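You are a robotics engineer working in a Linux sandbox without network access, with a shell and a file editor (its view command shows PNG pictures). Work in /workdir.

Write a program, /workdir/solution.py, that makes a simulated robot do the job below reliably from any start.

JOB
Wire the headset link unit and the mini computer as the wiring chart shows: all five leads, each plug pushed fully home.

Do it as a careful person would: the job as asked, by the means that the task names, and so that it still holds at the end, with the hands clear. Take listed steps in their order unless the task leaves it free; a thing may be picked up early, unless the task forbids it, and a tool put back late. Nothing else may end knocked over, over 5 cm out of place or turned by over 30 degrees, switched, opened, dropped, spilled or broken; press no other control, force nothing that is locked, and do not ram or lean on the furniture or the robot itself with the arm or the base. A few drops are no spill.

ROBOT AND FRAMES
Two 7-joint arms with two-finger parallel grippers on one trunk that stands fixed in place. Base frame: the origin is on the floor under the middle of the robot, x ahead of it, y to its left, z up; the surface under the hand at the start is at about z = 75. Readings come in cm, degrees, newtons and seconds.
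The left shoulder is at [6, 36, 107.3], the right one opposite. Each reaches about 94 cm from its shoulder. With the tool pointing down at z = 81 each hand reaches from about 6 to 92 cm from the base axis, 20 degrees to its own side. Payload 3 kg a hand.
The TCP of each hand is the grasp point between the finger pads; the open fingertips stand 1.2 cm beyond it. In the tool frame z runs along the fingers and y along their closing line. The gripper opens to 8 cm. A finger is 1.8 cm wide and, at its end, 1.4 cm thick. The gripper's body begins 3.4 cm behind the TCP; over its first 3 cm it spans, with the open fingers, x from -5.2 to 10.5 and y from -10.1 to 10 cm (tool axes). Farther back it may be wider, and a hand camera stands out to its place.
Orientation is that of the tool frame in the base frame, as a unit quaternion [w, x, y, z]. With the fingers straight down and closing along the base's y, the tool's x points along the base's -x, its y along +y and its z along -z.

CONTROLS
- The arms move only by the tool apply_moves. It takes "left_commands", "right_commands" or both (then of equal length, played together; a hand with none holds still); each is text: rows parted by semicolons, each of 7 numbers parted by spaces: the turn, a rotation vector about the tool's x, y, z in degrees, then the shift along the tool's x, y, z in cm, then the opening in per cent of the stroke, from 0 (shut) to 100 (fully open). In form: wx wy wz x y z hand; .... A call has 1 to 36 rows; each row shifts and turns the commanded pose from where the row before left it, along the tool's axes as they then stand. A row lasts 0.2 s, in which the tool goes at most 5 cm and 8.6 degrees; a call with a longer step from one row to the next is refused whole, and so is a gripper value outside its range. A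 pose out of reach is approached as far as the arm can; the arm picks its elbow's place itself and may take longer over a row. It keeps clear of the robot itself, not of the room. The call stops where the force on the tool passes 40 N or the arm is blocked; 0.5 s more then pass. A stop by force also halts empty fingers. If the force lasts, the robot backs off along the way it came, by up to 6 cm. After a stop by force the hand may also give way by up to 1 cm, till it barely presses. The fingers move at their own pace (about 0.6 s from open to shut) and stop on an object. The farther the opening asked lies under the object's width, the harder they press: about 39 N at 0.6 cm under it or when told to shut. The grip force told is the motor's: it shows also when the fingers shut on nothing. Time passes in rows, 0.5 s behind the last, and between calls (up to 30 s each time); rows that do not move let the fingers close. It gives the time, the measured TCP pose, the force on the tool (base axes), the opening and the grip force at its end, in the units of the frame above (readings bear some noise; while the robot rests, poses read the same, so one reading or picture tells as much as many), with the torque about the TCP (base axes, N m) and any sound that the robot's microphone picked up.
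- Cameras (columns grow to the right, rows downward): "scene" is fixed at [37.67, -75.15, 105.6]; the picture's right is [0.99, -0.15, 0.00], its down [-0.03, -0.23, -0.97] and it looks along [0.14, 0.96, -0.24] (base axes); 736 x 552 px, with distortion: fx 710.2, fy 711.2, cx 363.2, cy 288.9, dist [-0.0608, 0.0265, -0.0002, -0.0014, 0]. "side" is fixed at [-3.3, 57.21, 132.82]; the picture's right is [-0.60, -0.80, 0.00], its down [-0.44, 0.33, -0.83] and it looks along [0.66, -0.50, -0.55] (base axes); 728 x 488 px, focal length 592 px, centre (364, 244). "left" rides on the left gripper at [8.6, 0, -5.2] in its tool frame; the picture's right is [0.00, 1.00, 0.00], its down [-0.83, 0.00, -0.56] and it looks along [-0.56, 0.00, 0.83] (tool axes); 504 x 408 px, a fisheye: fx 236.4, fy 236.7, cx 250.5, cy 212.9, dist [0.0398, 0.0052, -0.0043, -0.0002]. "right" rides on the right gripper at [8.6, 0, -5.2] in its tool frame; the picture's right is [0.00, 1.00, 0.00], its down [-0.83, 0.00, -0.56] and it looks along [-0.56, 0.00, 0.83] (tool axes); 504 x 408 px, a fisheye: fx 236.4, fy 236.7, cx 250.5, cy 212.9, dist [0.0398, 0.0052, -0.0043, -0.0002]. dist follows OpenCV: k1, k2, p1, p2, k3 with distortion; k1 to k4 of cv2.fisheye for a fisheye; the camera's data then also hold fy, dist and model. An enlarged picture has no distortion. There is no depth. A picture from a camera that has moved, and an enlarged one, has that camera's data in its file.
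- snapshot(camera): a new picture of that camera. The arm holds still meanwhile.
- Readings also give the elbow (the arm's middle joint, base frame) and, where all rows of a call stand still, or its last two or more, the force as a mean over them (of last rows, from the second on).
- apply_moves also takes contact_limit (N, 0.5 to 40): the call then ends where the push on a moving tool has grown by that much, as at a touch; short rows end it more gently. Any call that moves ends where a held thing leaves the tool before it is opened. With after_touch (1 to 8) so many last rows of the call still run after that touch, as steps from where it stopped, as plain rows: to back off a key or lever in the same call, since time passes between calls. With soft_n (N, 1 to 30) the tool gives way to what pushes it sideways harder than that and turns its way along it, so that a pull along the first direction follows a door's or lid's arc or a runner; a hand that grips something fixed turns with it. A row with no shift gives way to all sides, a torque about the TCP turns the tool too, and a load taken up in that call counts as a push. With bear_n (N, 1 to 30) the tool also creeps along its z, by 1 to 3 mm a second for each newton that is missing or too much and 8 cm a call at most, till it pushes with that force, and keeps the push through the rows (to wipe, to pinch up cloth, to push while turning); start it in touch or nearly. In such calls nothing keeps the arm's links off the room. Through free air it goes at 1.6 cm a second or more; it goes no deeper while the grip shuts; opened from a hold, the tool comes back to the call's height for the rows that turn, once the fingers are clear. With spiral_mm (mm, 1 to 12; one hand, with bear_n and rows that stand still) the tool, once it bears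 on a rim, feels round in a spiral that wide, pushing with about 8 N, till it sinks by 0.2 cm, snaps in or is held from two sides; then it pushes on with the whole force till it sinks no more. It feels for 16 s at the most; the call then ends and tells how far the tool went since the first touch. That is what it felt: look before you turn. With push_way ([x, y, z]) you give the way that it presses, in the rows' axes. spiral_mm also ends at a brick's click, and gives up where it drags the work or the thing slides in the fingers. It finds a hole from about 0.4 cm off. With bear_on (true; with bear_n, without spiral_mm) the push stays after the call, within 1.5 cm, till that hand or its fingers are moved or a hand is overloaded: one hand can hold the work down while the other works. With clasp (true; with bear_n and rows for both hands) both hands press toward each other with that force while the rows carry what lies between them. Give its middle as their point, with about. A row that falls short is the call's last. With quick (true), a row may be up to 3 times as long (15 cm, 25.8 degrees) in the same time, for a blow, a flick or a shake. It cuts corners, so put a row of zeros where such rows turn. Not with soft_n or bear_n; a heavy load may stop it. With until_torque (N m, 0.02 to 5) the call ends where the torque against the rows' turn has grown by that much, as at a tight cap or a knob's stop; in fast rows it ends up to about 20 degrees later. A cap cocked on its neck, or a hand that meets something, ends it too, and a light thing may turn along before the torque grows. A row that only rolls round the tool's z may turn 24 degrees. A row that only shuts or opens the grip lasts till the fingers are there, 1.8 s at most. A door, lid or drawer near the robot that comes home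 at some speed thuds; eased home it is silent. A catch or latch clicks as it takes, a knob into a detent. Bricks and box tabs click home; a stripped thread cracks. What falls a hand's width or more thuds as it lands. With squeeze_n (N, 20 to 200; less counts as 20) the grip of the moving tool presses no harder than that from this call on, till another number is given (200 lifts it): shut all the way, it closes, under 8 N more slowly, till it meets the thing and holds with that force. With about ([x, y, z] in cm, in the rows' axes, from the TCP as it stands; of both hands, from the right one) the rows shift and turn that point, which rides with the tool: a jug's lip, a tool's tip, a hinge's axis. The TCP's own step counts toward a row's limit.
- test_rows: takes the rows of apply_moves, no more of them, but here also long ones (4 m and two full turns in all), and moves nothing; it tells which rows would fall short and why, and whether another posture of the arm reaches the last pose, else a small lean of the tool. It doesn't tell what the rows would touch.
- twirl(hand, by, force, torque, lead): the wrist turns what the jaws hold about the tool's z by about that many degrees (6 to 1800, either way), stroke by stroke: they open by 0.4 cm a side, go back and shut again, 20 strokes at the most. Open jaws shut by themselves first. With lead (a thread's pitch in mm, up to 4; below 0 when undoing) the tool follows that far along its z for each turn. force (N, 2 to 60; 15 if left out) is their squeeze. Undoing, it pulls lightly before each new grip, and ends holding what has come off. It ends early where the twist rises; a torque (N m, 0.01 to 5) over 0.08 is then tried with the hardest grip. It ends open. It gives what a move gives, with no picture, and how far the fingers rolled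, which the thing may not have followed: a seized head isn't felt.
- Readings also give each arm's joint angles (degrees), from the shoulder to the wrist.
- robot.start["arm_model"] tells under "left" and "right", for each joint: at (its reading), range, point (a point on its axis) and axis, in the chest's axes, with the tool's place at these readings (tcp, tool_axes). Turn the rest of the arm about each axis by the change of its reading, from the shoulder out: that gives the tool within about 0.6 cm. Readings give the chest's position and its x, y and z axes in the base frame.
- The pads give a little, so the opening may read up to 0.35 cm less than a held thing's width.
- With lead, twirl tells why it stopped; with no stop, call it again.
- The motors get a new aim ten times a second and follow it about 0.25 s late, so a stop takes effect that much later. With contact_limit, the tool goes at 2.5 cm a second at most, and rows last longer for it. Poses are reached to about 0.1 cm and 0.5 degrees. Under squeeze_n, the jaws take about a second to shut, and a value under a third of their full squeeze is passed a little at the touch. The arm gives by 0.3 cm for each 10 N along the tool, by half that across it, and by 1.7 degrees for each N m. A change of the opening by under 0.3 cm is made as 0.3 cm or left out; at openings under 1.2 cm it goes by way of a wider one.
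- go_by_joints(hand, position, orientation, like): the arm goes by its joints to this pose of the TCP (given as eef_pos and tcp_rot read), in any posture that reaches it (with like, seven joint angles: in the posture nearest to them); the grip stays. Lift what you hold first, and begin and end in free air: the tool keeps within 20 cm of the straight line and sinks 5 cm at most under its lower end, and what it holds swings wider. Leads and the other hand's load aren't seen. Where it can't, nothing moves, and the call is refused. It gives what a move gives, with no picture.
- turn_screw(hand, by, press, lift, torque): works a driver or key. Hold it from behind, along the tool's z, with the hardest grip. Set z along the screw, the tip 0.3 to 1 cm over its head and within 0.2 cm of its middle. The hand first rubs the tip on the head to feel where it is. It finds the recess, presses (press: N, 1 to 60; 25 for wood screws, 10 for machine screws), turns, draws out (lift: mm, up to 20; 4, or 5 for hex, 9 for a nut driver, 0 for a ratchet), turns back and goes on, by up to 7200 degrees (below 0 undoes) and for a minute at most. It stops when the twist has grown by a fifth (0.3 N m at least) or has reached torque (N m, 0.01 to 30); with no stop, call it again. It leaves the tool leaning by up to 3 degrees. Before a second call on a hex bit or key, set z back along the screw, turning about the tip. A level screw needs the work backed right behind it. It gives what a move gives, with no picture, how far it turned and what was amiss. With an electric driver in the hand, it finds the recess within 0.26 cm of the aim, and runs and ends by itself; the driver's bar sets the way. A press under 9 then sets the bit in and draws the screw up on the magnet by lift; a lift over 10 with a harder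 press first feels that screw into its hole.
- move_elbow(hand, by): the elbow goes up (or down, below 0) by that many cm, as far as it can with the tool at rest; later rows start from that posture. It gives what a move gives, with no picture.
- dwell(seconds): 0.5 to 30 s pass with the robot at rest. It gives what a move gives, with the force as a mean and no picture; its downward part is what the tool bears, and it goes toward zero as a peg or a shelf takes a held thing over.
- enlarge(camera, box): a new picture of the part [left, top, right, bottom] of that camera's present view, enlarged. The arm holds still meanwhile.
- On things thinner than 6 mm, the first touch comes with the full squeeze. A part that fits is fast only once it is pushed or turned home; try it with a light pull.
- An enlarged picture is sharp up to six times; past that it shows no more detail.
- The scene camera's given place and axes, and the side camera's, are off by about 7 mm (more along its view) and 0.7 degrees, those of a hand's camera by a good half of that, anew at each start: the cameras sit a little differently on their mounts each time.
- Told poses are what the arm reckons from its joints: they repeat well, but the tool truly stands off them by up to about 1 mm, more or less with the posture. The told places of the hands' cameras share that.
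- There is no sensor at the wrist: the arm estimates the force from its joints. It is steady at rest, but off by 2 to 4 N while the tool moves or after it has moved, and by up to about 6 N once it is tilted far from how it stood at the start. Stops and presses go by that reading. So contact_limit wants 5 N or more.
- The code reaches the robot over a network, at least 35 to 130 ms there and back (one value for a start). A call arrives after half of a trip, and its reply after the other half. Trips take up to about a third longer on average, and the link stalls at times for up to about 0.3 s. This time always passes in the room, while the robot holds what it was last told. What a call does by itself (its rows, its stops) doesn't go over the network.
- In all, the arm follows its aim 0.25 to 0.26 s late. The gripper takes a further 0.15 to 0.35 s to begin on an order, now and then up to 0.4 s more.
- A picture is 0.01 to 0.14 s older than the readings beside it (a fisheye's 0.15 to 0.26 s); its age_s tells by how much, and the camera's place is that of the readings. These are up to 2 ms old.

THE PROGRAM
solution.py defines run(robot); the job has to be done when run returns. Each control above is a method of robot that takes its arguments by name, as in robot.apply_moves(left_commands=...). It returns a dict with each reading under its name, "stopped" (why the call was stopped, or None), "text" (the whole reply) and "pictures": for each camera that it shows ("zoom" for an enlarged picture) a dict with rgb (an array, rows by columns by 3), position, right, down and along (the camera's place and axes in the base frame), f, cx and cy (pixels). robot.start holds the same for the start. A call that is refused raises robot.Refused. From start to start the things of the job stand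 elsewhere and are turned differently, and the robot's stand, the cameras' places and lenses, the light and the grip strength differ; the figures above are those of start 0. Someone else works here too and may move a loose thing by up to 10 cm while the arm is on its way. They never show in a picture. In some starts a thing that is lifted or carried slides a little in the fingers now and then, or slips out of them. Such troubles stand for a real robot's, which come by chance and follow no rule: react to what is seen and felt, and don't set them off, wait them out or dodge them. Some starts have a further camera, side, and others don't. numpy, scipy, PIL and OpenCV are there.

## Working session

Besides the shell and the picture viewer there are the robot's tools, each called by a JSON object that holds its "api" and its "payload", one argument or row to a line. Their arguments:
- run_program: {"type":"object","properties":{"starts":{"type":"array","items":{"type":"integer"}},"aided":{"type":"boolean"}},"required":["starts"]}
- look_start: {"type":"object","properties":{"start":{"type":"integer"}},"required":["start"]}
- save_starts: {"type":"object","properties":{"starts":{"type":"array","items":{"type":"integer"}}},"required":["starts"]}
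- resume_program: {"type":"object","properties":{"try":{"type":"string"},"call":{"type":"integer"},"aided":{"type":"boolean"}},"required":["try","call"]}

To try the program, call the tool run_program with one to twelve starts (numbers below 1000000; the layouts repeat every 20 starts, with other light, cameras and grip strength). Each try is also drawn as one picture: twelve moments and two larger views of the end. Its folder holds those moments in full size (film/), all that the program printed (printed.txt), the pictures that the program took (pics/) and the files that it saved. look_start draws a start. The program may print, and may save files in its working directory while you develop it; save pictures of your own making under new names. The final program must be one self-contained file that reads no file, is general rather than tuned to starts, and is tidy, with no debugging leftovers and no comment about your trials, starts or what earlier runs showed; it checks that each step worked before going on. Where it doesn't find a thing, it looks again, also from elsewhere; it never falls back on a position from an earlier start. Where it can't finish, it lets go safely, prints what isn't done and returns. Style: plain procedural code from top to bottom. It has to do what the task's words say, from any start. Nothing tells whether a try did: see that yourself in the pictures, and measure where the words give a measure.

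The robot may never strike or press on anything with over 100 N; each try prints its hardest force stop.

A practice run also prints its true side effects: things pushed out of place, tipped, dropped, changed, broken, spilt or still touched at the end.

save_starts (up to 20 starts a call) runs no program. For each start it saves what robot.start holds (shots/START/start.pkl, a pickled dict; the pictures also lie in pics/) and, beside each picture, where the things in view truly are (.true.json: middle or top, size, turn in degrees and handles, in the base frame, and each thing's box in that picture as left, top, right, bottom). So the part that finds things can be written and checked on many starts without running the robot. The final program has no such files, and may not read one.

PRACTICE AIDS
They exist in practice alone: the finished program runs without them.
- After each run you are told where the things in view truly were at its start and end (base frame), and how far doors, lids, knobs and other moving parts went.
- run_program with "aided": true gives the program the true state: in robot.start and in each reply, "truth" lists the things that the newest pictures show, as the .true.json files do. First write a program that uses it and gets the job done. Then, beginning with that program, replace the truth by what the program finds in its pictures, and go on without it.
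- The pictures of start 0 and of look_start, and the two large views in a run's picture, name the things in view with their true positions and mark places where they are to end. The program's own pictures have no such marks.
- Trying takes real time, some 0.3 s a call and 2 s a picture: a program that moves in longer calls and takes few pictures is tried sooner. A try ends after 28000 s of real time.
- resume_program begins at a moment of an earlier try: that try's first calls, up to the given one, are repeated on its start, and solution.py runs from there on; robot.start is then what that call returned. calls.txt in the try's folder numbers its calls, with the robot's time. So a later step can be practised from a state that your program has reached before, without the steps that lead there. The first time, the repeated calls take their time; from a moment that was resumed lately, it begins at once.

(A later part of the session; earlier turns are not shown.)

```bash
cd /workdir && cp solution.py sol_final3.py && sed -n 1,430p solution.py
```

```text
"""Wire the headset link unit and the mini computer as the wiring chart shows.

Lengths are in cm, angles in degrees, forces in newtons. Once the row of devices is found, all work is done in the
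row's frame: x = 0 on the device fronts (the leads lie at x < 0), y along the row to the left, z = 0 on the table.
A pose is [x, y, z, yaw, tilt, roll]; with a positive tilt the fingers point forward and down.
"""
import itertools

import cv2
import numpy as np
from scipy.ndimage import gaussian_filter1d
from scipy.optimize import least_squares
from scipy.spatial.transform import Rotation

# The devices from left to right: right edge, left edge, height, colour.
DEVICES = {
    "supply": (26.8, 35.2, 7.5, (45, 48, 55)),
    "link": (10.3, 24.7, 7.5, (150, 165, 175)),
    "computer": (-13.9, 8.3, 8.0, (62, 72, 86)),
    "switch": (-25.8, -15.8, 7.5, (35, 58, 100)),
    "speaker": (-34.9, -27.7, 13.0, (38, 40, 44)),
}
DEVICE_DEPTH = 8.0
TABLE_COLOUR = (105, 112, 114)
TABLE_HEIGHT = 75.0

# The sockets from left to right: place along the row, width and height of the opening (no height: round).
SOCKETS = {
    "supply OUT": (31.0, 0.65, None),
    "link POWER": (22.1, 0.65, None),
    "link VIDEO": (17.5, 1.52, 0.56),
    "link DATA": (12.9, 1.32, 0.56),
    "computer VIDEO": (6.0, 1.52, 0.56),
    "computer HEADSET": (1.6, 1.32, 0.56),
    "computer PRINTER": (-2.8, 1.32, 0.56),
    "computer NETWORK": (-7.2, 1.29, 0.89),
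    "computer SOUND": (-11.6, 0.44, None),
    "switch DESK": (-18.5, 1.29, 0.89),
    "switch UPLINK": (-23.1, 1.29, 0.89),
    "speaker IN": (-31.3, 0.44, None),
}
SOCKET_HEIGHT = 4.2

# The wiring chart: each lead's left and right socket.
WIRING = {
    "red": ("supply OUT", "link POWER"),
    "purple": ("link VIDEO", "computer VIDEO"),
    "blue": ("link DATA", "computer HEADSET"),
    "yellow": ("computer NETWORK", "switch DESK"),
    "green": ("computer SOUND", "speaker IN"),
}

# The leads: hue and saturation, the plugs' length, width and height, and the length of their pins.
COLOURS = {"red": (-2, 0.31), "purple": (-101, 0.2), "blue": (-138, 0.34), "yellow": (51, 0.25), "green": (143, 0.2)}
BODIES = {"red": (3.0, 1.3, 1.3), "purple": (3.0, 2.1, 1.2), "blue": (3.0, 1.8, 1.1), "yellow": (3.0, 1.6, 1.4),
          "green": (3.0, 1.2, 1.2)}
PINS = {"red": 1.0, "purple": 0.9, "blue": 0.9, "yellow": 1.3, "green": 1.4}
MARKS = {lead: number + 1 for number, lead in enumerate(COLOURS)}
ROUNDING = 0.22

# The cables. A loose plug that lies nearer to its mate than LEAST_SPAN is pushed away by the cable's bend.
CABLE_LENGTH, CABLE_WIDTH, LEAST_SPAN = 36.0, 0.37, 8.5

# The robot. POSTURE holds the joint angles of an arm whose elbow is swung inward; ARM_GIVE is in cm per newton.
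FINGERS_DOWN = np.diag([-1.0, 1.0, -1.0])
CAMERA_PLACE = np.array([8.6, 0.0, -5.2])
SIDES = {"left": 1.0, "right": -1.0}
SHOULDERS = {"left": np.array([6.0, 36.0]), "right": np.array([6.0, -36.0])}
POSTURE = [-60, -42, 72, 136, 40, 68, -12]
ARM_GIVE = 0.025

AHEAD, LEFT, UP = np.eye(3)
BASE_FRAME = (np.zeros(3), np.eye(3))
CELL = 0.02
VOXEL = 0.2


# ---------------------------------------------------------------- moving

def turn(yaw, pitch=0.0, roll=0.0):
    """Axes of a thing whose x is swung left by yaw and raised by pitch."""
    return Rotation.from_euler("ZYX", [yaw, -pitch, roll], degrees=True).as_matrix()


def angles_of(axes):
    yaw, pitch, roll = Rotation.from_matrix(axes).as_euler("ZYX", degrees=True)
    return np.array([yaw, -pitch, roll])


def tool_axes(pose):
    return turn(*pose[3:]) @ FINGERS_DOWN


def shifted(pose, x=0.0, y=0.0, z=0.0):
    return np.asarray(pose, float) + [x, y, z, 0, 0, 0]


def backed_off(pose, distance):
    """The pose drawn back along the fingers."""
    return shifted(pose, *(-distance * tool_axes(pose)[:, 2]))


def read_pose(job, hand):
    origin, axes = job["frame"][hand]
    w, x, y, z = job["reply"][hand + "_tcp_rot"]
    tool = axes.T @ Rotation.from_quat([x, y, z, w]).as_matrix()
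    return np.r_[axes.T @ (job["reply"][hand + "_eef_pos"] - origin), angles_of(tool @ FINGERS_DOWN)]


def read_force(job, hand):
    return job["frame"][hand][1].T @ job["reply"][hand + "_wrist_force"]


def set_frame(job, hand, origin, yaw):
    """From now on this hand reckons in the given frame."""
    old_origin, old_axes = job["frame"][hand]
    aim, axes = job["aim"][hand], turn(yaw)
    job["aim"][hand] = np.r_[axes.T @ (old_origin + old_axes @ aim[:3] - origin),
                             angles_of(axes.T @ old_axes @ turn(*aim[3:]))]
    job["frame"][hand] = (np.array(origin, float), axes)


def rows_through(job, hand, poses):
    """The commands that lead the hand through the poses, a row for each."""
    rows = []
    for before, pose in zip([job["aim"][hand]] + poses, poses):
        axes = tool_axes(before)
        spin = Rotation.from_matrix(axes.T @ tool_axes(pose)).as_rotvec(degrees=True)
        numbers = [*spin, *(axes.T @ (pose[:3] - before[:3])), job["opening"][hand] / 8.0 * 100]
        rows.append(" ".join("%.4f" % number for number in numbers))
    return {hand + "_commands": "; ".join(rows)}


def in_reach(job, hand, poses):
    return "every row is in reach" in job["robot"].test_rows(**rows_through(job, hand, poses))["text"]


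def send_rows(job, hand, poses, **options):
    """One call of rows. False if it was stopped or fell short; the hand's aim is then where it stands."""
    reply = job["reply"] = job["robot"].apply_moves(**rows_through(job, hand, poses), **options)
    job["snapped"] = job["snapped"] or "snap" in reply["text"]
    arrived = not reply["stopped"] and "out of reach" not in reply["text"]
    job["aim"][hand] = poses[-1] if arrived else read_pose(job, hand)
    return arrived


def move(job, hand, *waypoints, step=4.5, rest=0, **options):
    """Go through the waypoints on straight lines and stand for `rest` rows. False if the move was stopped."""
    poses, before = [], job["aim"][hand]
    for waypoint in waypoints:
        change = np.asarray(waypoint, float) - before
        count = int(np.ceil(max(np.linalg.norm(change[:3]) / step, np.abs(change[3:]).sum() / 8.0, 1)))
        poses += [before + change * (k + 1) / count for k in range(count)]
        before = poses[-1]
    poses += [before] * rest
    return all(send_rows(job, hand, poses[k:k + 36], **options) for k in range(0, len(poses), 36))


def set_opening(job, hand, opening):
    job["opening"][hand] = opening
    move(job, hand, job["aim"][hand])
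    return job["reply"][hand + "_grip_width"]


def viewing_pose(camera_place, yaw, tilt):
    """The pose that brings the hand's camera to a place."""
    pose = np.array([0, 0, 0, yaw, tilt, 0], float)
    return shifted(pose, *(camera_place - tool_axes(pose) @ CAMERA_PLACE))


def rise(job, hand):
    """Lift the empty hand beyond any cable's reach, close to the devices, where a loop that it has caught is slack.

    If a cable holds the fingers all the same, sink again and twist out of it.
    """
    start = job["aim"][hand]
    if start[2] < 7.5:
        clear = backed_off(start, (8 - start[2]) / np.cos(np.radians(start[4])))
        move(job, hand, backed_off(start, 0.5), clear, step=2)
    job["opening"][hand] = max(job["opening"][hand], 4.5)
    for twist in (35, -35, 70, -70, 0):
        pose = job["aim"][hand]
        if pose[2] > 19:
            return
        slack = np.r_[-9, pose[1], max(pose[2], 12), pose[3:]]
        move(job, hand, slack, shifted(slack, z=22 - slack[2]), step=0.5, contact_limit=10)
        if not job["reply"]["stopped"]:
            return
        job["opening"][hand] = 8.0
        slack = shifted(job["aim"][hand], z=np.clip(12 - job["aim"][hand][2], -5, 0))
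        move(job, hand, slack, [*slack[:3], twist, 0, 0], step=1.0)


def set_posture(job, hand):
    """High over the table, swing the elbow inward: that keeps the wrist bent and far from its joints' ends."""
    pose = np.array([-20, SIDES[hand] * 22, 32, 0, 0, 0.0])
    rise(job, hand)
    move(job, hand, shifted(job["aim"][hand], z=max(pose[2] - job["aim"][hand][2], 0)))
    origin, axes = job["frame"][hand]
    x, y, z, w = Rotation.from_matrix(axes @ tool_axes(pose)).as_quat()
    try:
        job["reply"] = job["robot"].go_by_joints(hand=hand, position=list(origin + axes @ pose[:3]),
                                                 orientation=[w, x, y, z], like=POSTURE)
        job["aim"][hand] = pose
    except job["robot"].Refused:
        move(job, hand, pose)


def posture_is_good(job, hand):
    tool, elbow = (np.array(job["reply"][hand + name][:2]) - SHOULDERS[hand] for name in ("_eef_pos", "_elbow"))
    swing = SIDES[hand] * (tool[1] * elbow[0] - tool[0] * elbow[1]) / np.linalg.norm(tool)
    angles = job["reply"][hand + "_joint angles"]
    return (swing > 12 or angles[3] < 100) and abs(angles[4]) < 125 and angles[5] > 10


def travel(job, hand, pose):
    """Bring the empty hand through free air to a pose, and let it come to rest there."""
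    if not move(job, hand, pose, rest=3):
        set_posture(job, hand)
        move(job, hand, pose, rest=3)


def park(job, hand):
    aside = np.array([-18, SIDES[hand] * 42, 30, 0, 0, 0.0])
    if np.abs(job["aim"][hand] - aside).max() > 1:
        rise(job, hand)
        travel(job, hand, aside)


# ---------------------------------------------------------------- pictures

def make_view(picture, frame, mount):
    """A picture with its camera put into a frame and corrected by the error of the camera's mount."""
    origin, frame_axes = frame
    axes = np.array([picture["right"], picture["down"], picture["along"]], float).T
    place = np.asarray(picture["position"], float) + axes @ mount[:3]
    axes = axes @ Rotation.from_rotvec(mount[3:], degrees=True).as_matrix()
    return {"picture": picture, "rgb": picture["rgb"], "place": frame_axes.T @ (place - origin),
            "axes": frame_axes.T @ axes, "centre": np.array([picture["cx"], picture["cy"]], float),
            "focal": np.array([picture["f"], picture.get("fy", picture["f"])], float),
            "fisheye": picture["dist"] if picture.get("model") == "fisheye" else None}


def project(view, points):
    local = (np.asarray(points, float) - view["place"]) @ view["axes"]
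    if view["fisheye"] is None:
        return view["centre"] + view["focal"] * local[..., :2] / np.maximum(local[..., 2:], 1e-3)
    radius = np.linalg.norm(local[..., :2], axis=-1, keepdims=True) + 1e-9
    angle = np.arctan2(radius, local[..., 2:])
    bent = angle * (1 + sum(k * angle ** (2 * n + 2) for n, k in enumerate(view["fisheye"])))
    return view["centre"] + view["focal"] * local[..., :2] / radius * bent


def sample(image, pixels, outside=0.0):
    """The image's values at a grid (rows by columns by 2) of pixel places."""
    return cv2.remap(image, np.ascontiguousarray(pixels, np.float32), None, cv2.INTER_LINEAR,
                     borderMode=cv2.BORDER_CONSTANT, borderValue=(outside,) * 4)


def plane_grid(corner, across, down, width, height, cell):
    a, b = np.meshgrid(np.arange(round(width / cell)) * cell, np.arange(round(height / cell)) * cell)
    return np.asarray(corner, float) + a[..., None] * across + b[..., None] * down


def snapshot(job, hand):
    picture = job["robot"].snapshot(camera=hand)["pictures"][hand]
    return make_view(picture, job["frame"][hand], job["mount"][hand])


def look(job, hand, points):
    """An enlarged picture, from the resting hand's camera, of the part of its view that holds the points."""
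    pose = read_pose(job, hand)
    right, down, along = (tool_axes(pose) @ job["camera axes"][hand]).T
    camera = {**job["robot"].start["pictures"][hand], "position": pose[:3] + tool_axes(pose) @ CAMERA_PLACE,
              "right": right, "down": down, "along": along}
    pixels = project(make_view(camera, BASE_FRAME, job["mount"][hand]), points)
    size = np.array(camera["rgb"].shape[1::-1])
    half = np.clip(np.ptp(pixels, axis=0).max() / 2, 42, size.min() / 2)
    middle = np.clip((pixels.min(0) + pixels.max(0)) / 2, half, size - half)
    box = [int(round(edge)) for edge in (*(middle - half), *(middle + half))]
    picture = job["robot"].enlarge(camera=hand, box=box)["pictures"]["zoom"]
    return make_view(picture, job["frame"][hand], job["mount"][hand])


def around(point, radius):
    return np.asarray(point, float) + radius * np.vstack([np.eye(3), -np.eye(3)])


# ---------------------------------------------------------------- the row of devices

def row_pattern():
    """Points on the devices and on the table round them, with their colours."""
    points, colours = [], []
    for right, left, height, colour in DEVICES.values():
        for y in np.arange(right + 0.6, left - 0.5, 1.2):
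            points += [(x, y, height) for x in (0.6, 3.0, 5.0, DEVICE_DEPTH - 1.0)]
            points += [(0, y, z) for z in (0.6, 2.8, height - 0.6)]
            points += [(x, y, 0) for x in (-0.7, -1.5, -3.0, -5.0)]
            colours += [colour] * 7 + [TABLE_COLOUR] * 4
    return np.array(points, float), np.array(colours, float)


def find_row(views):
    """Rough place (x, y in the base frame) of the row's origin in wide views, and how well the row fits there."""
    points, colours = row_pattern()
    wanted = np.log(colours)
    wanted = wanted - 0.5 * wanted.mean(1, keepdims=True)
    best, score = np.array([65.0, 0.0]), -1.0
    for reach, pitch in ((25.0, 1.25), (1.5, 0.25)):
        offsets = np.arange(-reach, reach + 0.01, pitch)
        places = np.array([(best[0] + dx, best[1] + dy, TABLE_HEIGHT) for dx in offsets for dy in offsets])
        scores = np.zeros(len(places))
        for view in views:
            seen = sample(view["rgb"], project(view, places[:, None] + points)).astype(float)
            weight = (seen.sum(2, keepdims=True) > 25) + 1e-6
            seen = np.log(seen + 5)
            seen = seen - 0.5 * seen.mean(2, keepdims=True)
            a, b = (c - (c * weight).sum(1, keepdims=True) / weight.sum(1, keepdims=True) for c in (seen, wanted))
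            ab, aa, bb = ((product * weight).sum((1, 2)) for product in (a * b, a * a, b * b))
            scores += ab / np.sqrt(aa * bb + 1e-9) * np.sqrt(weight.mean((1, 2))) / len(views)
        best, score = places[scores.argmax(), :2], scores.max()
    return best, score


def socket_place(name):
    return np.array([0.0, SOCKETS[name][0], SOCKET_HEIGHT])


def template_grid(half_width, half_height):
    counts = int(half_width / CELL), int(half_height / CELL)
    return np.meshgrid(*(np.arange(-count, count + 1) * CELL for count in counts))


def match_template(view, template, middle, across, down, reach):
    """How well a flat template matches at each shift of up to `reach` from `middle`; None if that is out of view."""
    height, width = np.array(template.shape) * CELL + 2 * reach
    corner = middle - across * (width - CELL) / 2 - down * (height - CELL) / 2
    pixels = project(view, plane_grid(corner, across, down, width, height, CELL))
    if pixels.min() < 0 or (pixels > np.array(view["rgb"].shape[1::-1]) - 1).any():
        return None
    template = cv2.GaussianBlur(template.astype(np.float32), (0, 0), 0.04 / CELL)
    return cv2.matchTemplate(sample(view["rgb"].astype(np.float32).mean(2), pixels), template, cv2.TM_CCOEFF_NORMED)


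def best_shift(match, least):
    """The shift (across, down) of a match's peak; None if the peak is weak or on the border."""
    r, c = np.unravel_index(match.argmax(), match.shape)
    if match[r, c] < least or min(r, c) == 0 or max(r, c) == len(match) - 1:
        return None
    cuts = match[r, c - 1:c + 2], match[r - 1:r + 2, c]
    fine = [(before - after) / (2 * (before - 2 * peak + after) - 1e-9) for before, peak, after in cuts]
    return (np.array([c, r]) + fine - (len(match) - 1) / 2) * CELL


def match_socket(view, name, middle, reach):
    """Match a socket as it looks from straight ahead: a black opening in a light rim on its device's front."""
    _, width, height = SOCKETS[name]
    a, b = template_grid(width / 2 + 0.3, (height or width) / 2 + 0.3)
    outside = np.hypot(a, b) - width / 2 if height is None else np.maximum(abs(a) - width / 2, abs(b) - height / 2)
    front = (np.mean(DEVICES[name.split()[0]][3]) - 25) / 95
    template = np.clip(outside / CELL + 0.5, 0, 1) + (front - 1) * np.clip((outside - 0.09) / CELL + 0.5, 0, 1)
    return match_template(view, template, middle, LEFT, UP, reach)


def find_socket(view, name, middle, reach):
    """Where on the devices' front a socket is seen, or None."""
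    match = match_socket(view, name, middle, reach)
    shift = None if match is None else best_shift(match, 0.72)
    return None if shift is None else middle + [0, *shift]


def sight_sockets(view, reach):
    """Sightings (picture, frame, true place, pixel) of the sockets. They first vote on a common shift."""
    matches = [match_socket(view, name, socket_place(name), reach) for name in SOCKETS]
    near = np.ones((int(0.25 / CELL),) * 2)
    votes = [cv2.dilate(np.maximum(match, 0) ** 3, near) + 0.1 * match for match in matches if match is not None]
    shift = best_shift(sum(votes), 0.5) if votes else None
    if shift is None:
        return []
    seen = {name: find_socket(view, name, socket_place(name) + [0, *shift], 0.26) for name in SOCKETS}
    return [(view["picture"], None, socket_place(name), project(view, place))
            for name, place in seen.items() if place is not None]


def sight_pads(job, hand):
    """Sightings of the two fingertips, at the corner where the black pad meets the white finger."""
    pose = read_pose(job, hand)
    tool = tool_axes(pose)
    view = look(job, hand, around(pose[:3], job["opening"][hand] / 2 + 3.2))
    a, b = template_grid(0.6, 0.5)
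    template = np.where((a > 0.45) | (b > 0), 0.45, a > 0)
    sightings = []
    for outward in (tool[:, 1], -tool[:, 1]):
        corner = pose[:3] + tool @ [0.9, 0, 0.95] + outward * (job["reply"][hand + "_grip_width"] / 2 + 0.96)
        match = match_template(view, template, corner, outward, tool[:, 2], 0.7)
        shift = None if match is None else best_shift(match, 0.8)
        if shift is not None:
            pixel = project(view, corner + shift[0] * outward + shift[1] * tool[:, 2])
            sightings.append((view["picture"], job["frame"][hand], corner, pixel))
    return sightings


def fit_row(job, hand, sightings):
    """Fit the row's frame and the camera's mount to the sightings. Gives the typical miss in cm."""
    def misses(values):
        out = []
        for picture, frame, place, pixel in sightings:
            view = make_view(picture, frame or (values[:3], turn(values[3])), values[4:])
            out += list((project(view, place) - pixel) / view["focal"] * np.linalg.norm(place - view["place"]) / 0.015)
        return np.r_[out, values[4:7] / [0.25, 0.25, 0.6], values[7:] / 0.3, values[3] / 2.0]

    origin, axes = job["frame"][hand]
    fit = least_squares(misses, np.r_[origin, angles_of(axes)[0], job["mount"][hand]], loss="soft_l1")
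    set_frame(job, hand, fit.x[:3], fit.x[3])
    job["mount"][hand] = fit.x[4:]
    return np.median(np.abs(fit.fun[:-7])) * 0.015


def calibrate(job, hand):
    """Look at this hand's half of the sockets from several sides and at its fingers. That fixes row and camera."""
    side = SIDES[hand]
    stations = [(25, 0, 22), (14, 25, 22), (17, 0, 38), (19, -25, 22), (6, 0, 22), (12, 0, 0),
                (20, 10, 35), (10, -10, 35), (26, 0, 35), (18, 15, 8), (22, -15, 8), (8, 15, 12)]
    sockets, pads, good_views = [], [], 0
    job["opening"][hand] = 5.0
    for y, yaw, tilt in stations:
        target = np.array([0, side * y, SOCKET_HEIGHT])
        station = viewing_pose(target - 21 * turn(side * yaw, tilt - 66)[:, 0], side * yaw, tilt)
        if not in_reach(job, hand, [station]):
```

```bash
cd /workdir && sed -n 430,860p solution.py
```

```text
        if not in_reach(job, hand, [station]):
            continue
        travel(job, hand, station)
        found = sight_sockets(look(job, hand, around(target, 11)), 0.5 if len(sockets) > 5 else 1.5)
        sockets += found
        good_views += len(found) >= 2
        if good_views >= 5 and len(pads) < 2:
            travel(job, hand, [-14, side * y, 20, 0, -20, 0])
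            pads = sight_pads(job, hand)
        if sockets and fit_row(job, hand, sockets + pads) < 0.03 and (len(pads) == 2 or good_views >= 8):
            return True
    return False


# ---------------------------------------------------------------- seeing the leads

def table_colour(views):
    """The table's colour in this camera: the grey against which the leads' hues are told."""
    points = plane_grid([-28, -36, 0], AHEAD, LEFT, 24, 72, 1.0)
    seen = np.concatenate([sample(view["rgb"], project(view, points)).reshape(-1, 3) for view in views])
    return np.median(seen[seen.sum(1) > 0], axis=0)


def mark_leads(view, grey, blur=0.8, dark=0.15):
    """Add to a view the mark of the lead that each pixel shows (0 for none) and its tint in each lead's colour.

    Where a pixel is darker than `dark`, its colour counts for less.
    """
    red, green, blue = np.moveaxis(cv2.GaussianBlur(view["rgb"].astype(np.float32), (0, 0), blur) / grey, 2, 0)
    chroma = (red - (green + blue) / 2 + 0.866j * (green - blue)) / (red + green + blue + dark)
    hues, saturations = np.array(list(COLOURS.values())).T
    relative = chroma[..., None] * np.exp(-1j * np.radians(hues)) / saturations
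    likeness = relative.real - abs(relative.imag)
    view["marks"] = np.where(likeness.max(2) > 0.48, likeness.argmax(2) + 1, 0).astype(np.uint8)
    view["tints"] = (relative.real * (red + green + blue + dark)[..., None] / 2).astype(np.float32)
    view["shade"] = np.log(red + green + blue + 0.15).astype(np.float32)
    return view


def marks_at(view, points):
    """The marks that the points show in a view, -1 outside of it."""
    columns, rows = np.round(project(view, points)).astype(int).T
    height, width = view["marks"].shape
    inside = (rows >= 0) & (rows < height) & (columns >= 0) & (columns < width)
    return np.where(inside, view["marks"][rows.clip(0, height - 1), columns.clip(0, width - 1)].astype(int), -1)


def carve(views, low, high):
    """The points of a box that show a lead in every view that holds them, and their marks."""
    points = np.stack(np.meshgrid(*(np.arange(a, b, VOXEL) for a, b in zip(low, high))), -1).reshape(-1, 3)
    for view in views:
        points = points[marks_at(view, points) != 0]
    seen = np.array([marks_at(view, points) for view in views])
    votes = np.array([(seen == mark).sum(0) for mark in MARKS.values()])
    sure = votes.max(0) >= 2
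    return points[sure], votes.argmax(0)[sure] + 1


def outline_distance(view, lead, pose, pixels):
    """How far, in cm at the plug, the pixels lie outside the outline of a plug's body."""
    core = CORNERS * (np.array(BODIES[lead]) / 2 - ROUNDING)
    corners = project(view, pose[:3] + core @ turn(*pose[3:]).T) @ [1, 1j]
    edges = np.array([corners[a] - corners[a ^ bit] for a in range(8) for bit in (1, 2, 4)])
    normals = np.r_[1j * edges / (abs(edges) + 1e-9), np.exp(2j * np.pi * np.arange(16) / 16)].conj()
    beyond = ((pixels @ [1, 1j])[:, None] * normals).real - (corners[:, None] * normals).real.max(0)
    return beyond.max(1) * ((pose[:3] - view["place"]) @ view["axes"][:, 2]) / view["focal"][0] - ROUNDING


def lead_outline(view, lead, body=None):
    """The pixels on a lead's edge, unless another lead is there.

    Given the middle of a plug's body that is seen from close by, only that body's edge: no highlights and no cable.
    """
    own = (view["marks"] == MARKS[lead]).astype(np.uint8)
    others = cv2.dilate(((view["marks"] > 0) & (own == 0)).astype(np.uint8), np.ones((5, 5)))
    scale = 0 if body is None else view["focal"][0] / np.linalg.norm(body - view["place"])
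    own = cv2.morphologyEx(own, cv2.MORPH_CLOSE, np.ones((max(int(0.1 * scale), 1) * 2 + 1,) * 2))
    own = cv2.morphologyEx(own, cv2.MORPH_OPEN, np.ones((1, int(0.45 * scale) * 2 + 1)))
    edge = cv2.morphologyEx(own, cv2.MORPH_GRADIENT, cv2.getStructuringElement(cv2.MORPH_CROSS, (3, 3)))
    pixels = np.argwhere((edge > 0) & (others == 0))[:, ::-1].astype(float)
    if body is None:
        return pixels
    inward = project(view, body) - pixels
    within = np.round(pixels + 4 * inward / np.maximum(np.linalg.norm(inward, axis=1, keepdims=True), 4)).astype(int)
    return pixels[own[within[:, 1].clip(0, len(own) - 1), within[:, 0].clip(0, own.shape[1] - 1)] > 0]


def fit_plug(views, lead, guess, spread, outlines=None):
    """The pose near the guess at which a plug's body fits the views, and the share of its outline that is seen."""
    outlines = outlines or [lead_outline(view, lead) for view in views]

    def misses(pose, chosen, scale):
        distances = np.concatenate([outline_distance(view, lead, pose, edge) for view, edge in zip(views, chosen)])
        softened = np.sign(distances) * np.sqrt(np.log1p((distances / scale) ** 2))
        return np.r_[softened * np.sqrt(60 * len(views) / (len(distances) + 1)), (pose - guess) / spread]

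    pose = np.array(guess, float)
    for reach, scale in ((0.6, 0.2), (0.3, 0.08), (0.15, 0.04), (0.08, None)):
        chosen = [edge[abs(outline_distance(view, lead, pose, edge)) < reach] for view, edge in zip(views, outlines)]
        if scale:
            chosen = [edge[::len(edge) // 200 + 1] for edge in chosen]
            pose = least_squares(misses, pose, args=(chosen, scale), x_scale=[1, 1, 1, 30, 30, 30], ftol=1e-4).x
    bearings = [np.angle((edge - project(view, pose[:3])) @ [1, 1j], deg=True) for view, edge in zip(views, chosen)]
    return pose, np.mean([len(set(bearing // 15)) / 24 for bearing in bearings])


def top_edge(view, lead, pose):
    """Pixels on the outermost sharp fall of a plug's colour over its top, and how far that lies above the pose's."""
    axes, (length, width, height) = turn(*pose[3:]), BODIES[lead]
    corner = pose[:3] + axes @ [length / 2 - ROUNDING, 0.3 - width / 2, height / 2 - 1.0]
    strip = project(view, plane_grid(corner, axes[:, 1], axes[:, 2], width - 0.6, 2.2, 0.01))
    colour, shade = (gaussian_filter1d(sample(np.ascontiguousarray(image), strip).mean(1), 1.5)
                     for image in (view["tints"][..., MARKS[lead] - 1], view["shade"]))
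    within, beyond = colour[:-10], colour[10:]
    joined = np.cumsum((within < 0.03) & (np.arange(len(within)) > 60)) == 0
    falls = np.flatnonzero(joined & (within - beyond > 0.12) & (within > max(np.median(colour[-60:]) + 0.18, 0.22)))
    last = falls[-1] + 2 if len(falls) else 100
    steps = -np.gradient(colour) + 0.5 * abs(np.gradient(shade))
    first = max(last - 6, 0)
    edge = first + steps[first:last + 7].argmax()
    return strip[edge], edge * 0.01 - 1.0


def fit_held_plug(view, lead, guess):
    """The pose of a plug seen from behind, by the lower part of its back and by its top; None if it is gone."""
    pose, (length, width, height) = guess, BODIES[lead]
    pixels = lead_outline(view, lead, guess[:3] - turn(*guess[3:])[:, 0] * length / 2)
    for _ in range(2):
        lower = pixels[pixels[:, 1] < project(view, pose[:3] + turn(*pose[3:]) @ [-length / 2, 0, 0.25])[1]]
        pose, _ = fit_plug([view], lead, pose, [0.12, 0.1, 0.4, 0.5, 0.2, 1], [lower])
    edge, raised = top_edge(view, lead, pose)
    if raised < 0 or np.median(outline_distance(view, lead, pose, edge)) > 0.08:
        pose = pose + [0, 0, raised / 2, 0, np.degrees(raised / (length - 2 * ROUNDING)), 0]
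    pose, support = fit_plug([view], lead, pose, [0.05, 0.1, 0.4, 0.5, 5, 1], [np.vstack([lower, edge, edge])])
    back = pose[:3] + (CORNERS * [0, width / 2 - 0.3, height / 2 - 0.25] - AHEAD * length / 2) @ turn(*pose[3:]).T
    return pose if support > 0.4 and np.mean(marks_at(view, back) == MARKS[lead]) > 0.45 else None


def plug_kernel(lead, yaw):
    """Seen from above: a filled body with room round it and a cable behind it."""
    x, y = np.meshgrid(*[np.arange(-16, 17) * VOXEL] * 2, indexing="ij")
    along, across, _ = np.moveaxis(np.dstack([x, y, 0 * x]) @ turn(yaw), 2, 0)
    outside = np.maximum(abs(along) - BODIES[lead][0] / 2, abs(across) - BODIES[lead][1] / 2)
    cable = (along < -1.6) & (along > -3.0) & (abs(across) < 0.25)
    room = (outside > 0.15) & (outside < 0.7) & ((along > 0) | (abs(across) > 0.5))
    return sum(weight * part / part.sum() for weight, part in ((1.0, outside < -0.1), (0.2, cable), (-0.5, room)))


def views_of(views, place):
    return [view for view in views if (marks_at(view, around(place, 1.5)) >= 0).all()]


def find_sitting_plug(views, lead, socket, points):
    """The pose of the lead's plug if it sits in the socket, else None."""
    guess = np.r_[socket_place(socket) - AHEAD * (BODIES[lead][0] / 2 + 0.1), 0, 0, 0]
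    if (np.linalg.norm(points - guess[:3], axis=1) < 0.6).sum() < 50 or len(views_of(views, guess[:3])) < 2:
        return None
    pose, support = fit_plug(views_of(views, guess[:3]), lead, guess, [0.5, 0.03, 0.02, 0.5, 0.2, 0.5])
    return pose if support > 0.4 else None


def find_loose_plugs(views, lead, points, count):
    """The poses of up to `count` plugs, given the points of their lead."""
    plugs = []
    for _ in range(4):
        if len(plugs) == count or len(points) < 100:
            break
        low = points.min(0)[:2] - 1
        cells = np.round((points[:, :2] - low) / VOXEL).astype(int)
        footprint = np.zeros(cells.max(0) + 6, np.float32)
        footprint[tuple(cells.T)] = 1
        yaws = np.arange(-180, 180, 10)
        scores = np.array([cv2.filter2D(footprint, -1, plug_kernel(lead, yaw), borderType=cv2.BORDER_CONSTANT)
                           for yaw in yaws])
        k, *cell = np.unravel_index(scores.argmax(), scores.shape)
        if scores.max() < 0.55:
            break
        place = low + np.array(cell) * VOXEL
        height = max(np.median(points[np.linalg.norm(points[:, :2] - place, axis=1) < 0.8, 2]) - 0.4, 0.6)
        holding = views_of(views, [*place, height]) or views
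        flat, on_edge = (fit_plug(holding, lead, np.array([*place, height, yaws[k], 0, roll]), [1, 1, 1, 20, 15, 15])
                         for roll in (0, 90))
        pose, support = on_edge if on_edge[1] > flat[1] + 0.08 else flat
        if support > 0.55 and len(holding) > 1:
            plugs.append(pose)
        points = points[~is_plug(holding, lead, pose, points) & (np.linalg.norm(points[:, :2] - place, axis=1) > 0.8)]
    return plugs


def is_plug(views, lead, pose, points):
    """Which points lie within the plug's outline in every view that holds them."""
    inside = np.linalg.norm(points - pose[:3], axis=1) < 8
    for view in views:
        near = points[inside]
        inside[inside] = (outline_distance(view, lead, pose, project(view, near)) < 0.18) | (marks_at(view, near) < 0)
    return inside


def read_scene(views, low, high):
    """The plugs in sockets, the loose plugs and the cables' points in a box."""
    points, marks = carve(views, low, high)
    blue_switch = (marks == MARKS["blue"]) & (points[:, 0] > -4) & (points[:, 1] < DEVICES["switch"][1] + 2)
    points, marks = points[~blue_switch], marks[~blue_switch]
    scene = {"sitting": {}, "loose": {}, "plugs": []}
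    for lead, mark in MARKS.items():
        sitting = {socket: find_sitting_plug(views, lead, socket, points[marks == mark]) for socket in WIRING[lead]}
        sitting = {socket: pose for socket, pose in sitting.items() if pose is not None}
        free = marks == mark
        for pose in sitting.values():
            free &= ~is_plug(views, lead, pose, points) & (np.linalg.norm(points - pose[:3] - AHEAD, axis=1) > 1.8)
        scene["sitting"][lead] = sitting
        scene["loose"][lead] = find_loose_plugs(views, lead, points[free], 2 - len(sitting))
        scene["plugs"] += [(lead, pose) for pose in (*sitting.values(), *scene["loose"][lead])]
    cable = points[:, 0] < -0.6
    for lead, pose in scene["plugs"]:
        cable &= ~(is_plug(views, lead, pose, points) & (marks == MARKS[lead]))
    return {**scene, "cables": points[cable], "marks": marks[cable]}


def plugs_of(scene, lead):
    return [pose for name, pose in scene["plugs"] if name == lead]


def survey(job, hand, right, left, back=0.0):
    """Look down from three places on the table between two y."""
    middle, views = (right + left) / 2, []
    if not posture_is_good(job, hand):
        set_posture(job, hand)
    for x, aside in ((-22, 8), (-13, 0), (-22, -8)):
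        camera_place = np.array([x - back, middle + aside * SIDES[hand], 27])
        travel(job, hand, viewing_pose(camera_place, 0, np.degrees(np.arctan2(-x, 22)) - 48))
        views.append(look(job, hand, [[a - back, b, z] for a, z in ((-32, 0), (0, 5)) for b in (right, left)]))
    if hand not in job["grey"]:
        job["grey"][hand] = table_colour(views)
    views = [mark_leads(view, job["grey"][hand]) for view in views]
    scene = read_scene(views, [-34 - back, right, 0.1], [-0.1, left, 7])
    job["last seen"].update({lead: plugs_of(scene, lead) for lead in WIRING if len(plugs_of(scene, lead)) == 2})
    return scene


def survey_lead(job, hand, lead):
    """Survey the places where a lead and plugs in its lanes were last seen, and farther round if it is not there."""
    ys = [pose[1] for pose in job["last seen"].get(lead, [])] or [socket_place(name)[1] for name in WIRING[lead]]
    ys += [pose[1] for other, poses in job["last seen"].items() for pose in poses
           if other != lead and in_lane(lead, pose)]
    best = None
    for right, left, back in ((-9, 9, 0), (-18, 18, 0), (-15, 15, 9), (0, 32, 0), (-32, 0, 0)):
        limits = np.clip([min(ys) + right, max(ys) + left], SIDES[hand] * 12 - 40, SIDES[hand] * 12 + 40)
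        scene = survey(job, hand, *limits, back)
        if best is None or len(plugs_of(scene, lead)) > len(plugs_of(best, lead)):
            best = scene
        if len(plugs_of(best, lead)) == 2:
            break
    return best


def inspect_plug(job, hand, lead, socket):
    """Look closely from above at a plug in its socket. Gives the gap before its body and its yaw, or None."""
    length = BODIES[lead][0]
    guess = np.r_[socket_place(socket) - AHEAD * (length / 2 + 0.1), 0, 0, 0]
    travel(job, hand, viewing_pose(np.array([-7, guess[1], 25]), 0, 0))
    view = mark_leads(look(job, hand, around(guess[:3], 3.0)), job["grey"][hand], blur=1.5, dark=0.08)
    pixels = lead_outline(view, lead, guess[:3])
    pixels = pixels[pixels[:, 1] < project(view, guess[:3] + AHEAD * (length / 2 - 0.3))[1]]
    pose, support = fit_plug([view], lead, guess, [1.0, 0.3, 0.01, 10, 0.2, 0.2], [pixels])
    return (-pose[0] - length / 2, pose[3]) if support > 0.35 else None


# ---------------------------------------------------------------- choosing a grasp

def box_points(low, high, spacing):
    """Points on the surface of a box."""
    lines = [np.linspace(a, b, int((b - a) / step) + 2) for a, b, step in zip(low, high, spacing)]
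    grid = np.stack(np.meshgrid(*lines, indexing="ij"), -1)
    surface = np.ones(grid.shape[:3], bool)
    surface[1:-1, 1:-1, 1:-1] = False
    return grid[surface]


def fixture_points():
    """The devices, their brackets, and the right border of the work area, past which other things stand."""
    parts = [box_points([-26, -44.5, 0], [8, -43.5, 11.5], (1, 1, 0.5))]
    for right, left, height, _ in DEVICES.values():
        middle = (right + left) / 2
        parts += [box_points([0, right, 0], [DEVICE_DEPTH, left, height], (1.2, 0.7, 0.3)),
                  box_points([-2.1, middle - 1.1, 0], [0, middle + 1.1, 0.7], (0.5, 0.5, 1))]
    return np.vstack(parts)


def plug_points(lead, pose):
    """A plug with its sleeve and its pin."""
    half = np.array(BODIES[lead]) / 2
    pin = [half[0] + PINS[lead], SOCKETS[WIRING[lead][0]][1] / 2, 0.3]
    parts = ((-half, half), ([-half[0] - 1, -0.35, -0.35], [0, 0.35, 0.35]), ([0, -pin[1], -pin[2]], pin))
    return pose[:3] + np.vstack([box_points(low, high, (0.4,) * 3) for low, high in parts]) @ turn(*pose[3:]).T


def within(points, place, radius):
    return points[np.linalg.norm(points[:, :2] - place[:2], axis=1) < radius]


def obstacles(plugs, place, radius=14, but=None):
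    """The hard things round a place, except for one plug."""
    parts = [plug_points(lead, pose) for lead, pose in plugs if pose is not but]
    return within(np.vstack([fixture_points()] + parts), place, radius)


def room(pose, opening, points):
    """The distances from the points to the fingertips (with the gap between them) and to the rest of the hand.

    Each part counts with all that lies behind it along the fingers, so the way there is covered too.
    """
    if not len(points):
        return 9.0, 9.0
    x, y, z = ((points - pose[:3]) @ tool_axes(pose)).T
    side = opening / 2
    parts = ((-0.9, 0.9, side + 1.4, 1.2), (-1.05, 1.05, side + 1.95, -0.6), (-1.05, 1.05, side + 2.45, -1.5),
             (-2.0, 2.0, 10.1, -3.3), (-5.2, 0.0, 1.7, -4.5), (0.0, 10.5, 1.5, -4.7))
    distances = [np.maximum.reduce([x0 - x, x - x1, abs(y) - half, z - end]).min() for x0, x1, half, end in parts]
    return distances[0], min(distances[1:])


def grip_pose(point, yaw, tilt):
    """The pose that takes a point between the pads, as deep as the table allows; the more tilted, the less deep."""
    pose = np.array([*point, yaw, tilt, 0])
    lowest = 0.15 + 1.2 * np.cos(np.radians(tilt)) + 0.9 * abs(np.sin(np.radians(tilt)))
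    return backed_off(pose, max((lowest - point[2]) / np.cos(np.radians(tilt)), tilt / 27, 0.4))


def lying_pose(lead, pose):
    """A plug can slope no more than its height over the table allows; one that is not raised lies flat."""
    length, _, height = BODIES[lead]
    raised = max(pose[2] - height / 2 - 0.08, 0)
    if raised < 0.3:
        return np.array([*pose[:2], height / 2, pose[3], 0, 0])
    steepest = np.degrees(np.arctan2(raised, length / 2))
    return np.array([*pose[:4], np.clip(pose[4], -steepest, steepest), pose[5]])


def leads_at(scene, lead, plug, margin, level):
    """The other leads whose cables pass a plug or the start of its cable within a margin, higher than a level."""
    along, across, above = ((scene["cables"] - plug[:3]) @ turn(*plug[3:5])).T
    near = (along > -1.2 - 4 * margin) & (along < 2.3 + margin) & (abs(across) < BODIES[lead][1] / 2 + margin)
    heights = {other: above[near & (scene["marks"] == MARKS[other])] for other in WIRING if other != lead}
    return [other for other, seen in heights.items() if len(seen) > 3 and np.median(seen) > level]


def plan_grasps(scene, lead, seen, socket):
    """The ways to take a plug so that it can be pushed into the socket, the best first.

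    A loose plug may be taken askew or off centre, since it settles between the pads; one in its socket may not.
    """
    plug = lying_pose(lead, seen)
    axes, (length, width, _) = turn(*plug[3:]), BODIES[lead]
    hard, at_socket = obstacles(scene["plugs"], plug, but=seen), obstacles([], socket_place(socket))
    along, across, _ = ((scene["cables"] - plug[:3]) @ axes).T
    own = (along > -4.5) & (along < 2) & (abs(across) < np.where(along < -1.8, 0.8, width / 2 + 0.3))
    cables = within(scene["cables"][~own | (scene["marks"] != MARKS[lead])], plug, 12)
    covered, best = bool(leads_at(scene, lead, plug, 0.2, 0)), {}
    for tilt, behind in itertools.product((18, 12, 6, 0, 24, 29), (2.0, 1.6, 2.4)):
        point = plug[:3] + axes[:, 0] * (length / 2 - behind)
        upright = grip_pose(point, plug[3], np.clip(tilt + plug[4], -15, 30))
        pushing = np.r_[socket_place(socket) + (upright[:3] - plug[:3]) @ axes, 0, upright[4] - plug[4], 0]
        pushing[0] -= length / 2
        if min(room(pushing, width + 0.7, at_socket)) < 0.25 or not -10 < pushing[4] < 36:
            continue
        clearances = ((1.6, 0), (1.0, 0), (0.5, 0), (1.2, 0.35), (1.2, -0.35))
        for skew, (spare, aside) in itertools.product((0, 13, -13, 26, -26), clearances):
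            if (skew or aside) and socket in scene["sitting"][lead]:
                continue
            pose = grip_pose(point + axes[:, 1] * aside, plug[3] + skew, upright[4])
            opening = width / np.cos(np.radians(skew)) + 2 * np.tan(np.radians(abs(skew))) + spare
            free, (tips, rest) = min(room(pose, opening, hard)), room(pose, opening, cables)
            cost = 0.012 * abs(tilt - 18) + 0.02 * abs(skew) + 0.3 * abs(behind - 2 + abs(skew) / 50)
            cost += 0.3 * (1.6 - spare + 2 * abs(aside))
            score = min(free, 0.6) + 2 * min(tips, 0.3) + 0.15 * np.clip(rest, -1.5, 0) - (tips <= 0) - cost
            if free > 0.15 and score > best.get((tilt, skew), {"score": -99})["score"]:
                best[tilt, skew] = {"pose": pose, "opening": opening, "score": score, "plug": plug, "point": point,
                                    "pushing": pushing, "clean": tips > 0 and not covered}
    return sorted(best.values(), key=lambda grasp: -grasp["score"])


def plan_pinches(scene, lead, plug, hard):
    """Follow the cable from a plug on and give the best way to take it at each place that has room for the fingers."""
    own, way = scene["cables"][scene["marks"] == MARKS[lead]], -turn(*plug[3:])[:, 0]
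    point, pinches = plug[:3] + 2.5 * way, []
    for behind in np.arange(3.5, 24):
        if behind > 15 and len(pinches) > 1:
            break
        near = own[np.linalg.norm((own - point - way) * [1, 1, 0.5], axis=1) < 0.8]
        if len(near) < 2 or np.linalg.norm(near.mean(0) - point) < 0.1:
            point = point + way
            continue
        way = (near.mean(0) - point) / np.linalg.norm(near.mean(0) - point)
        point, heading = near.mean(0), np.degrees(np.arctan2(-way[1], -way[0]))
        across = (scene["cables"] - point) @ turn(heading)[:, 1]
        cables = within(scene["cables"][(scene["marks"] != MARKS[lead]) | (abs(across) > 0.7)], point, 12)
        here = []
        for skew, opening in itertools.product((0, 25, -25, 50, -50), (2.0, 1.3)):
            pose = np.array([*point[:2], max(point[2] + 0.3, 1.3), (heading + skew + 90) % 180 - 90, 0, 0])
            opening += 1.8 * np.tan(np.radians(abs(skew)))
            free, (tips, _) = min(room(pose, opening, hard)), room(pose, opening, cables)
            score = min(free, 0.6) + 2 * min(tips, 0.3) - 0.06 * behind - 0.015 * abs(skew) + 0.1 * opening
            if free > 0.15 and tips > 0:
                here.append({"pose": pose, "opening": opening, "score": score, "behind": behind})
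        pinches += sorted(here, key=lambda pinch: -pinch["score"])[:1]
    return pinches


def carried_along(plug, start, end):
    """Where a plug gets to on the table when the hand that holds its cable goes from one pose to another."""
    swing = end[3] - start[3]
    return np.r_[(end[:3] + turn(swing) @ (plug[:3] - start[:3]))[:2], plug[2], plug[3] + swing, 0, 0]


def clearance(lead, plug, points):
    """Seen from above, the distance from a plug and its pin to the nearest of the points."""
    along, across, _ = ((points - plug[:3]) @ turn(plug[3])).T
    return np.maximum(abs(along - 0.5) - 2.0, abs(across) - BODIES[lead][1] / 2).min(initial=9.0)


def spring_back(scene, lead, plug):
    """How far a lead with one end plugged in would push its loose plug outward from a place."""
    spans = [(plug[1] - pose[1]) * (1 if socket == WIRING[lead][1] else -1)
             for socket, pose in scene["sitting"][lead].items()]
    return sum(max(LEAST_SPAN - span, 0) for span in spans)


def clearest_spot(scene, lead, grasp):
    """The pose that lays a grasp's plug in free room before its socket, where its own cable turns it right way up."""
    place = socket_place(grasp["socket"]) - AHEAD * BODIES[lead][0] / 2
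```

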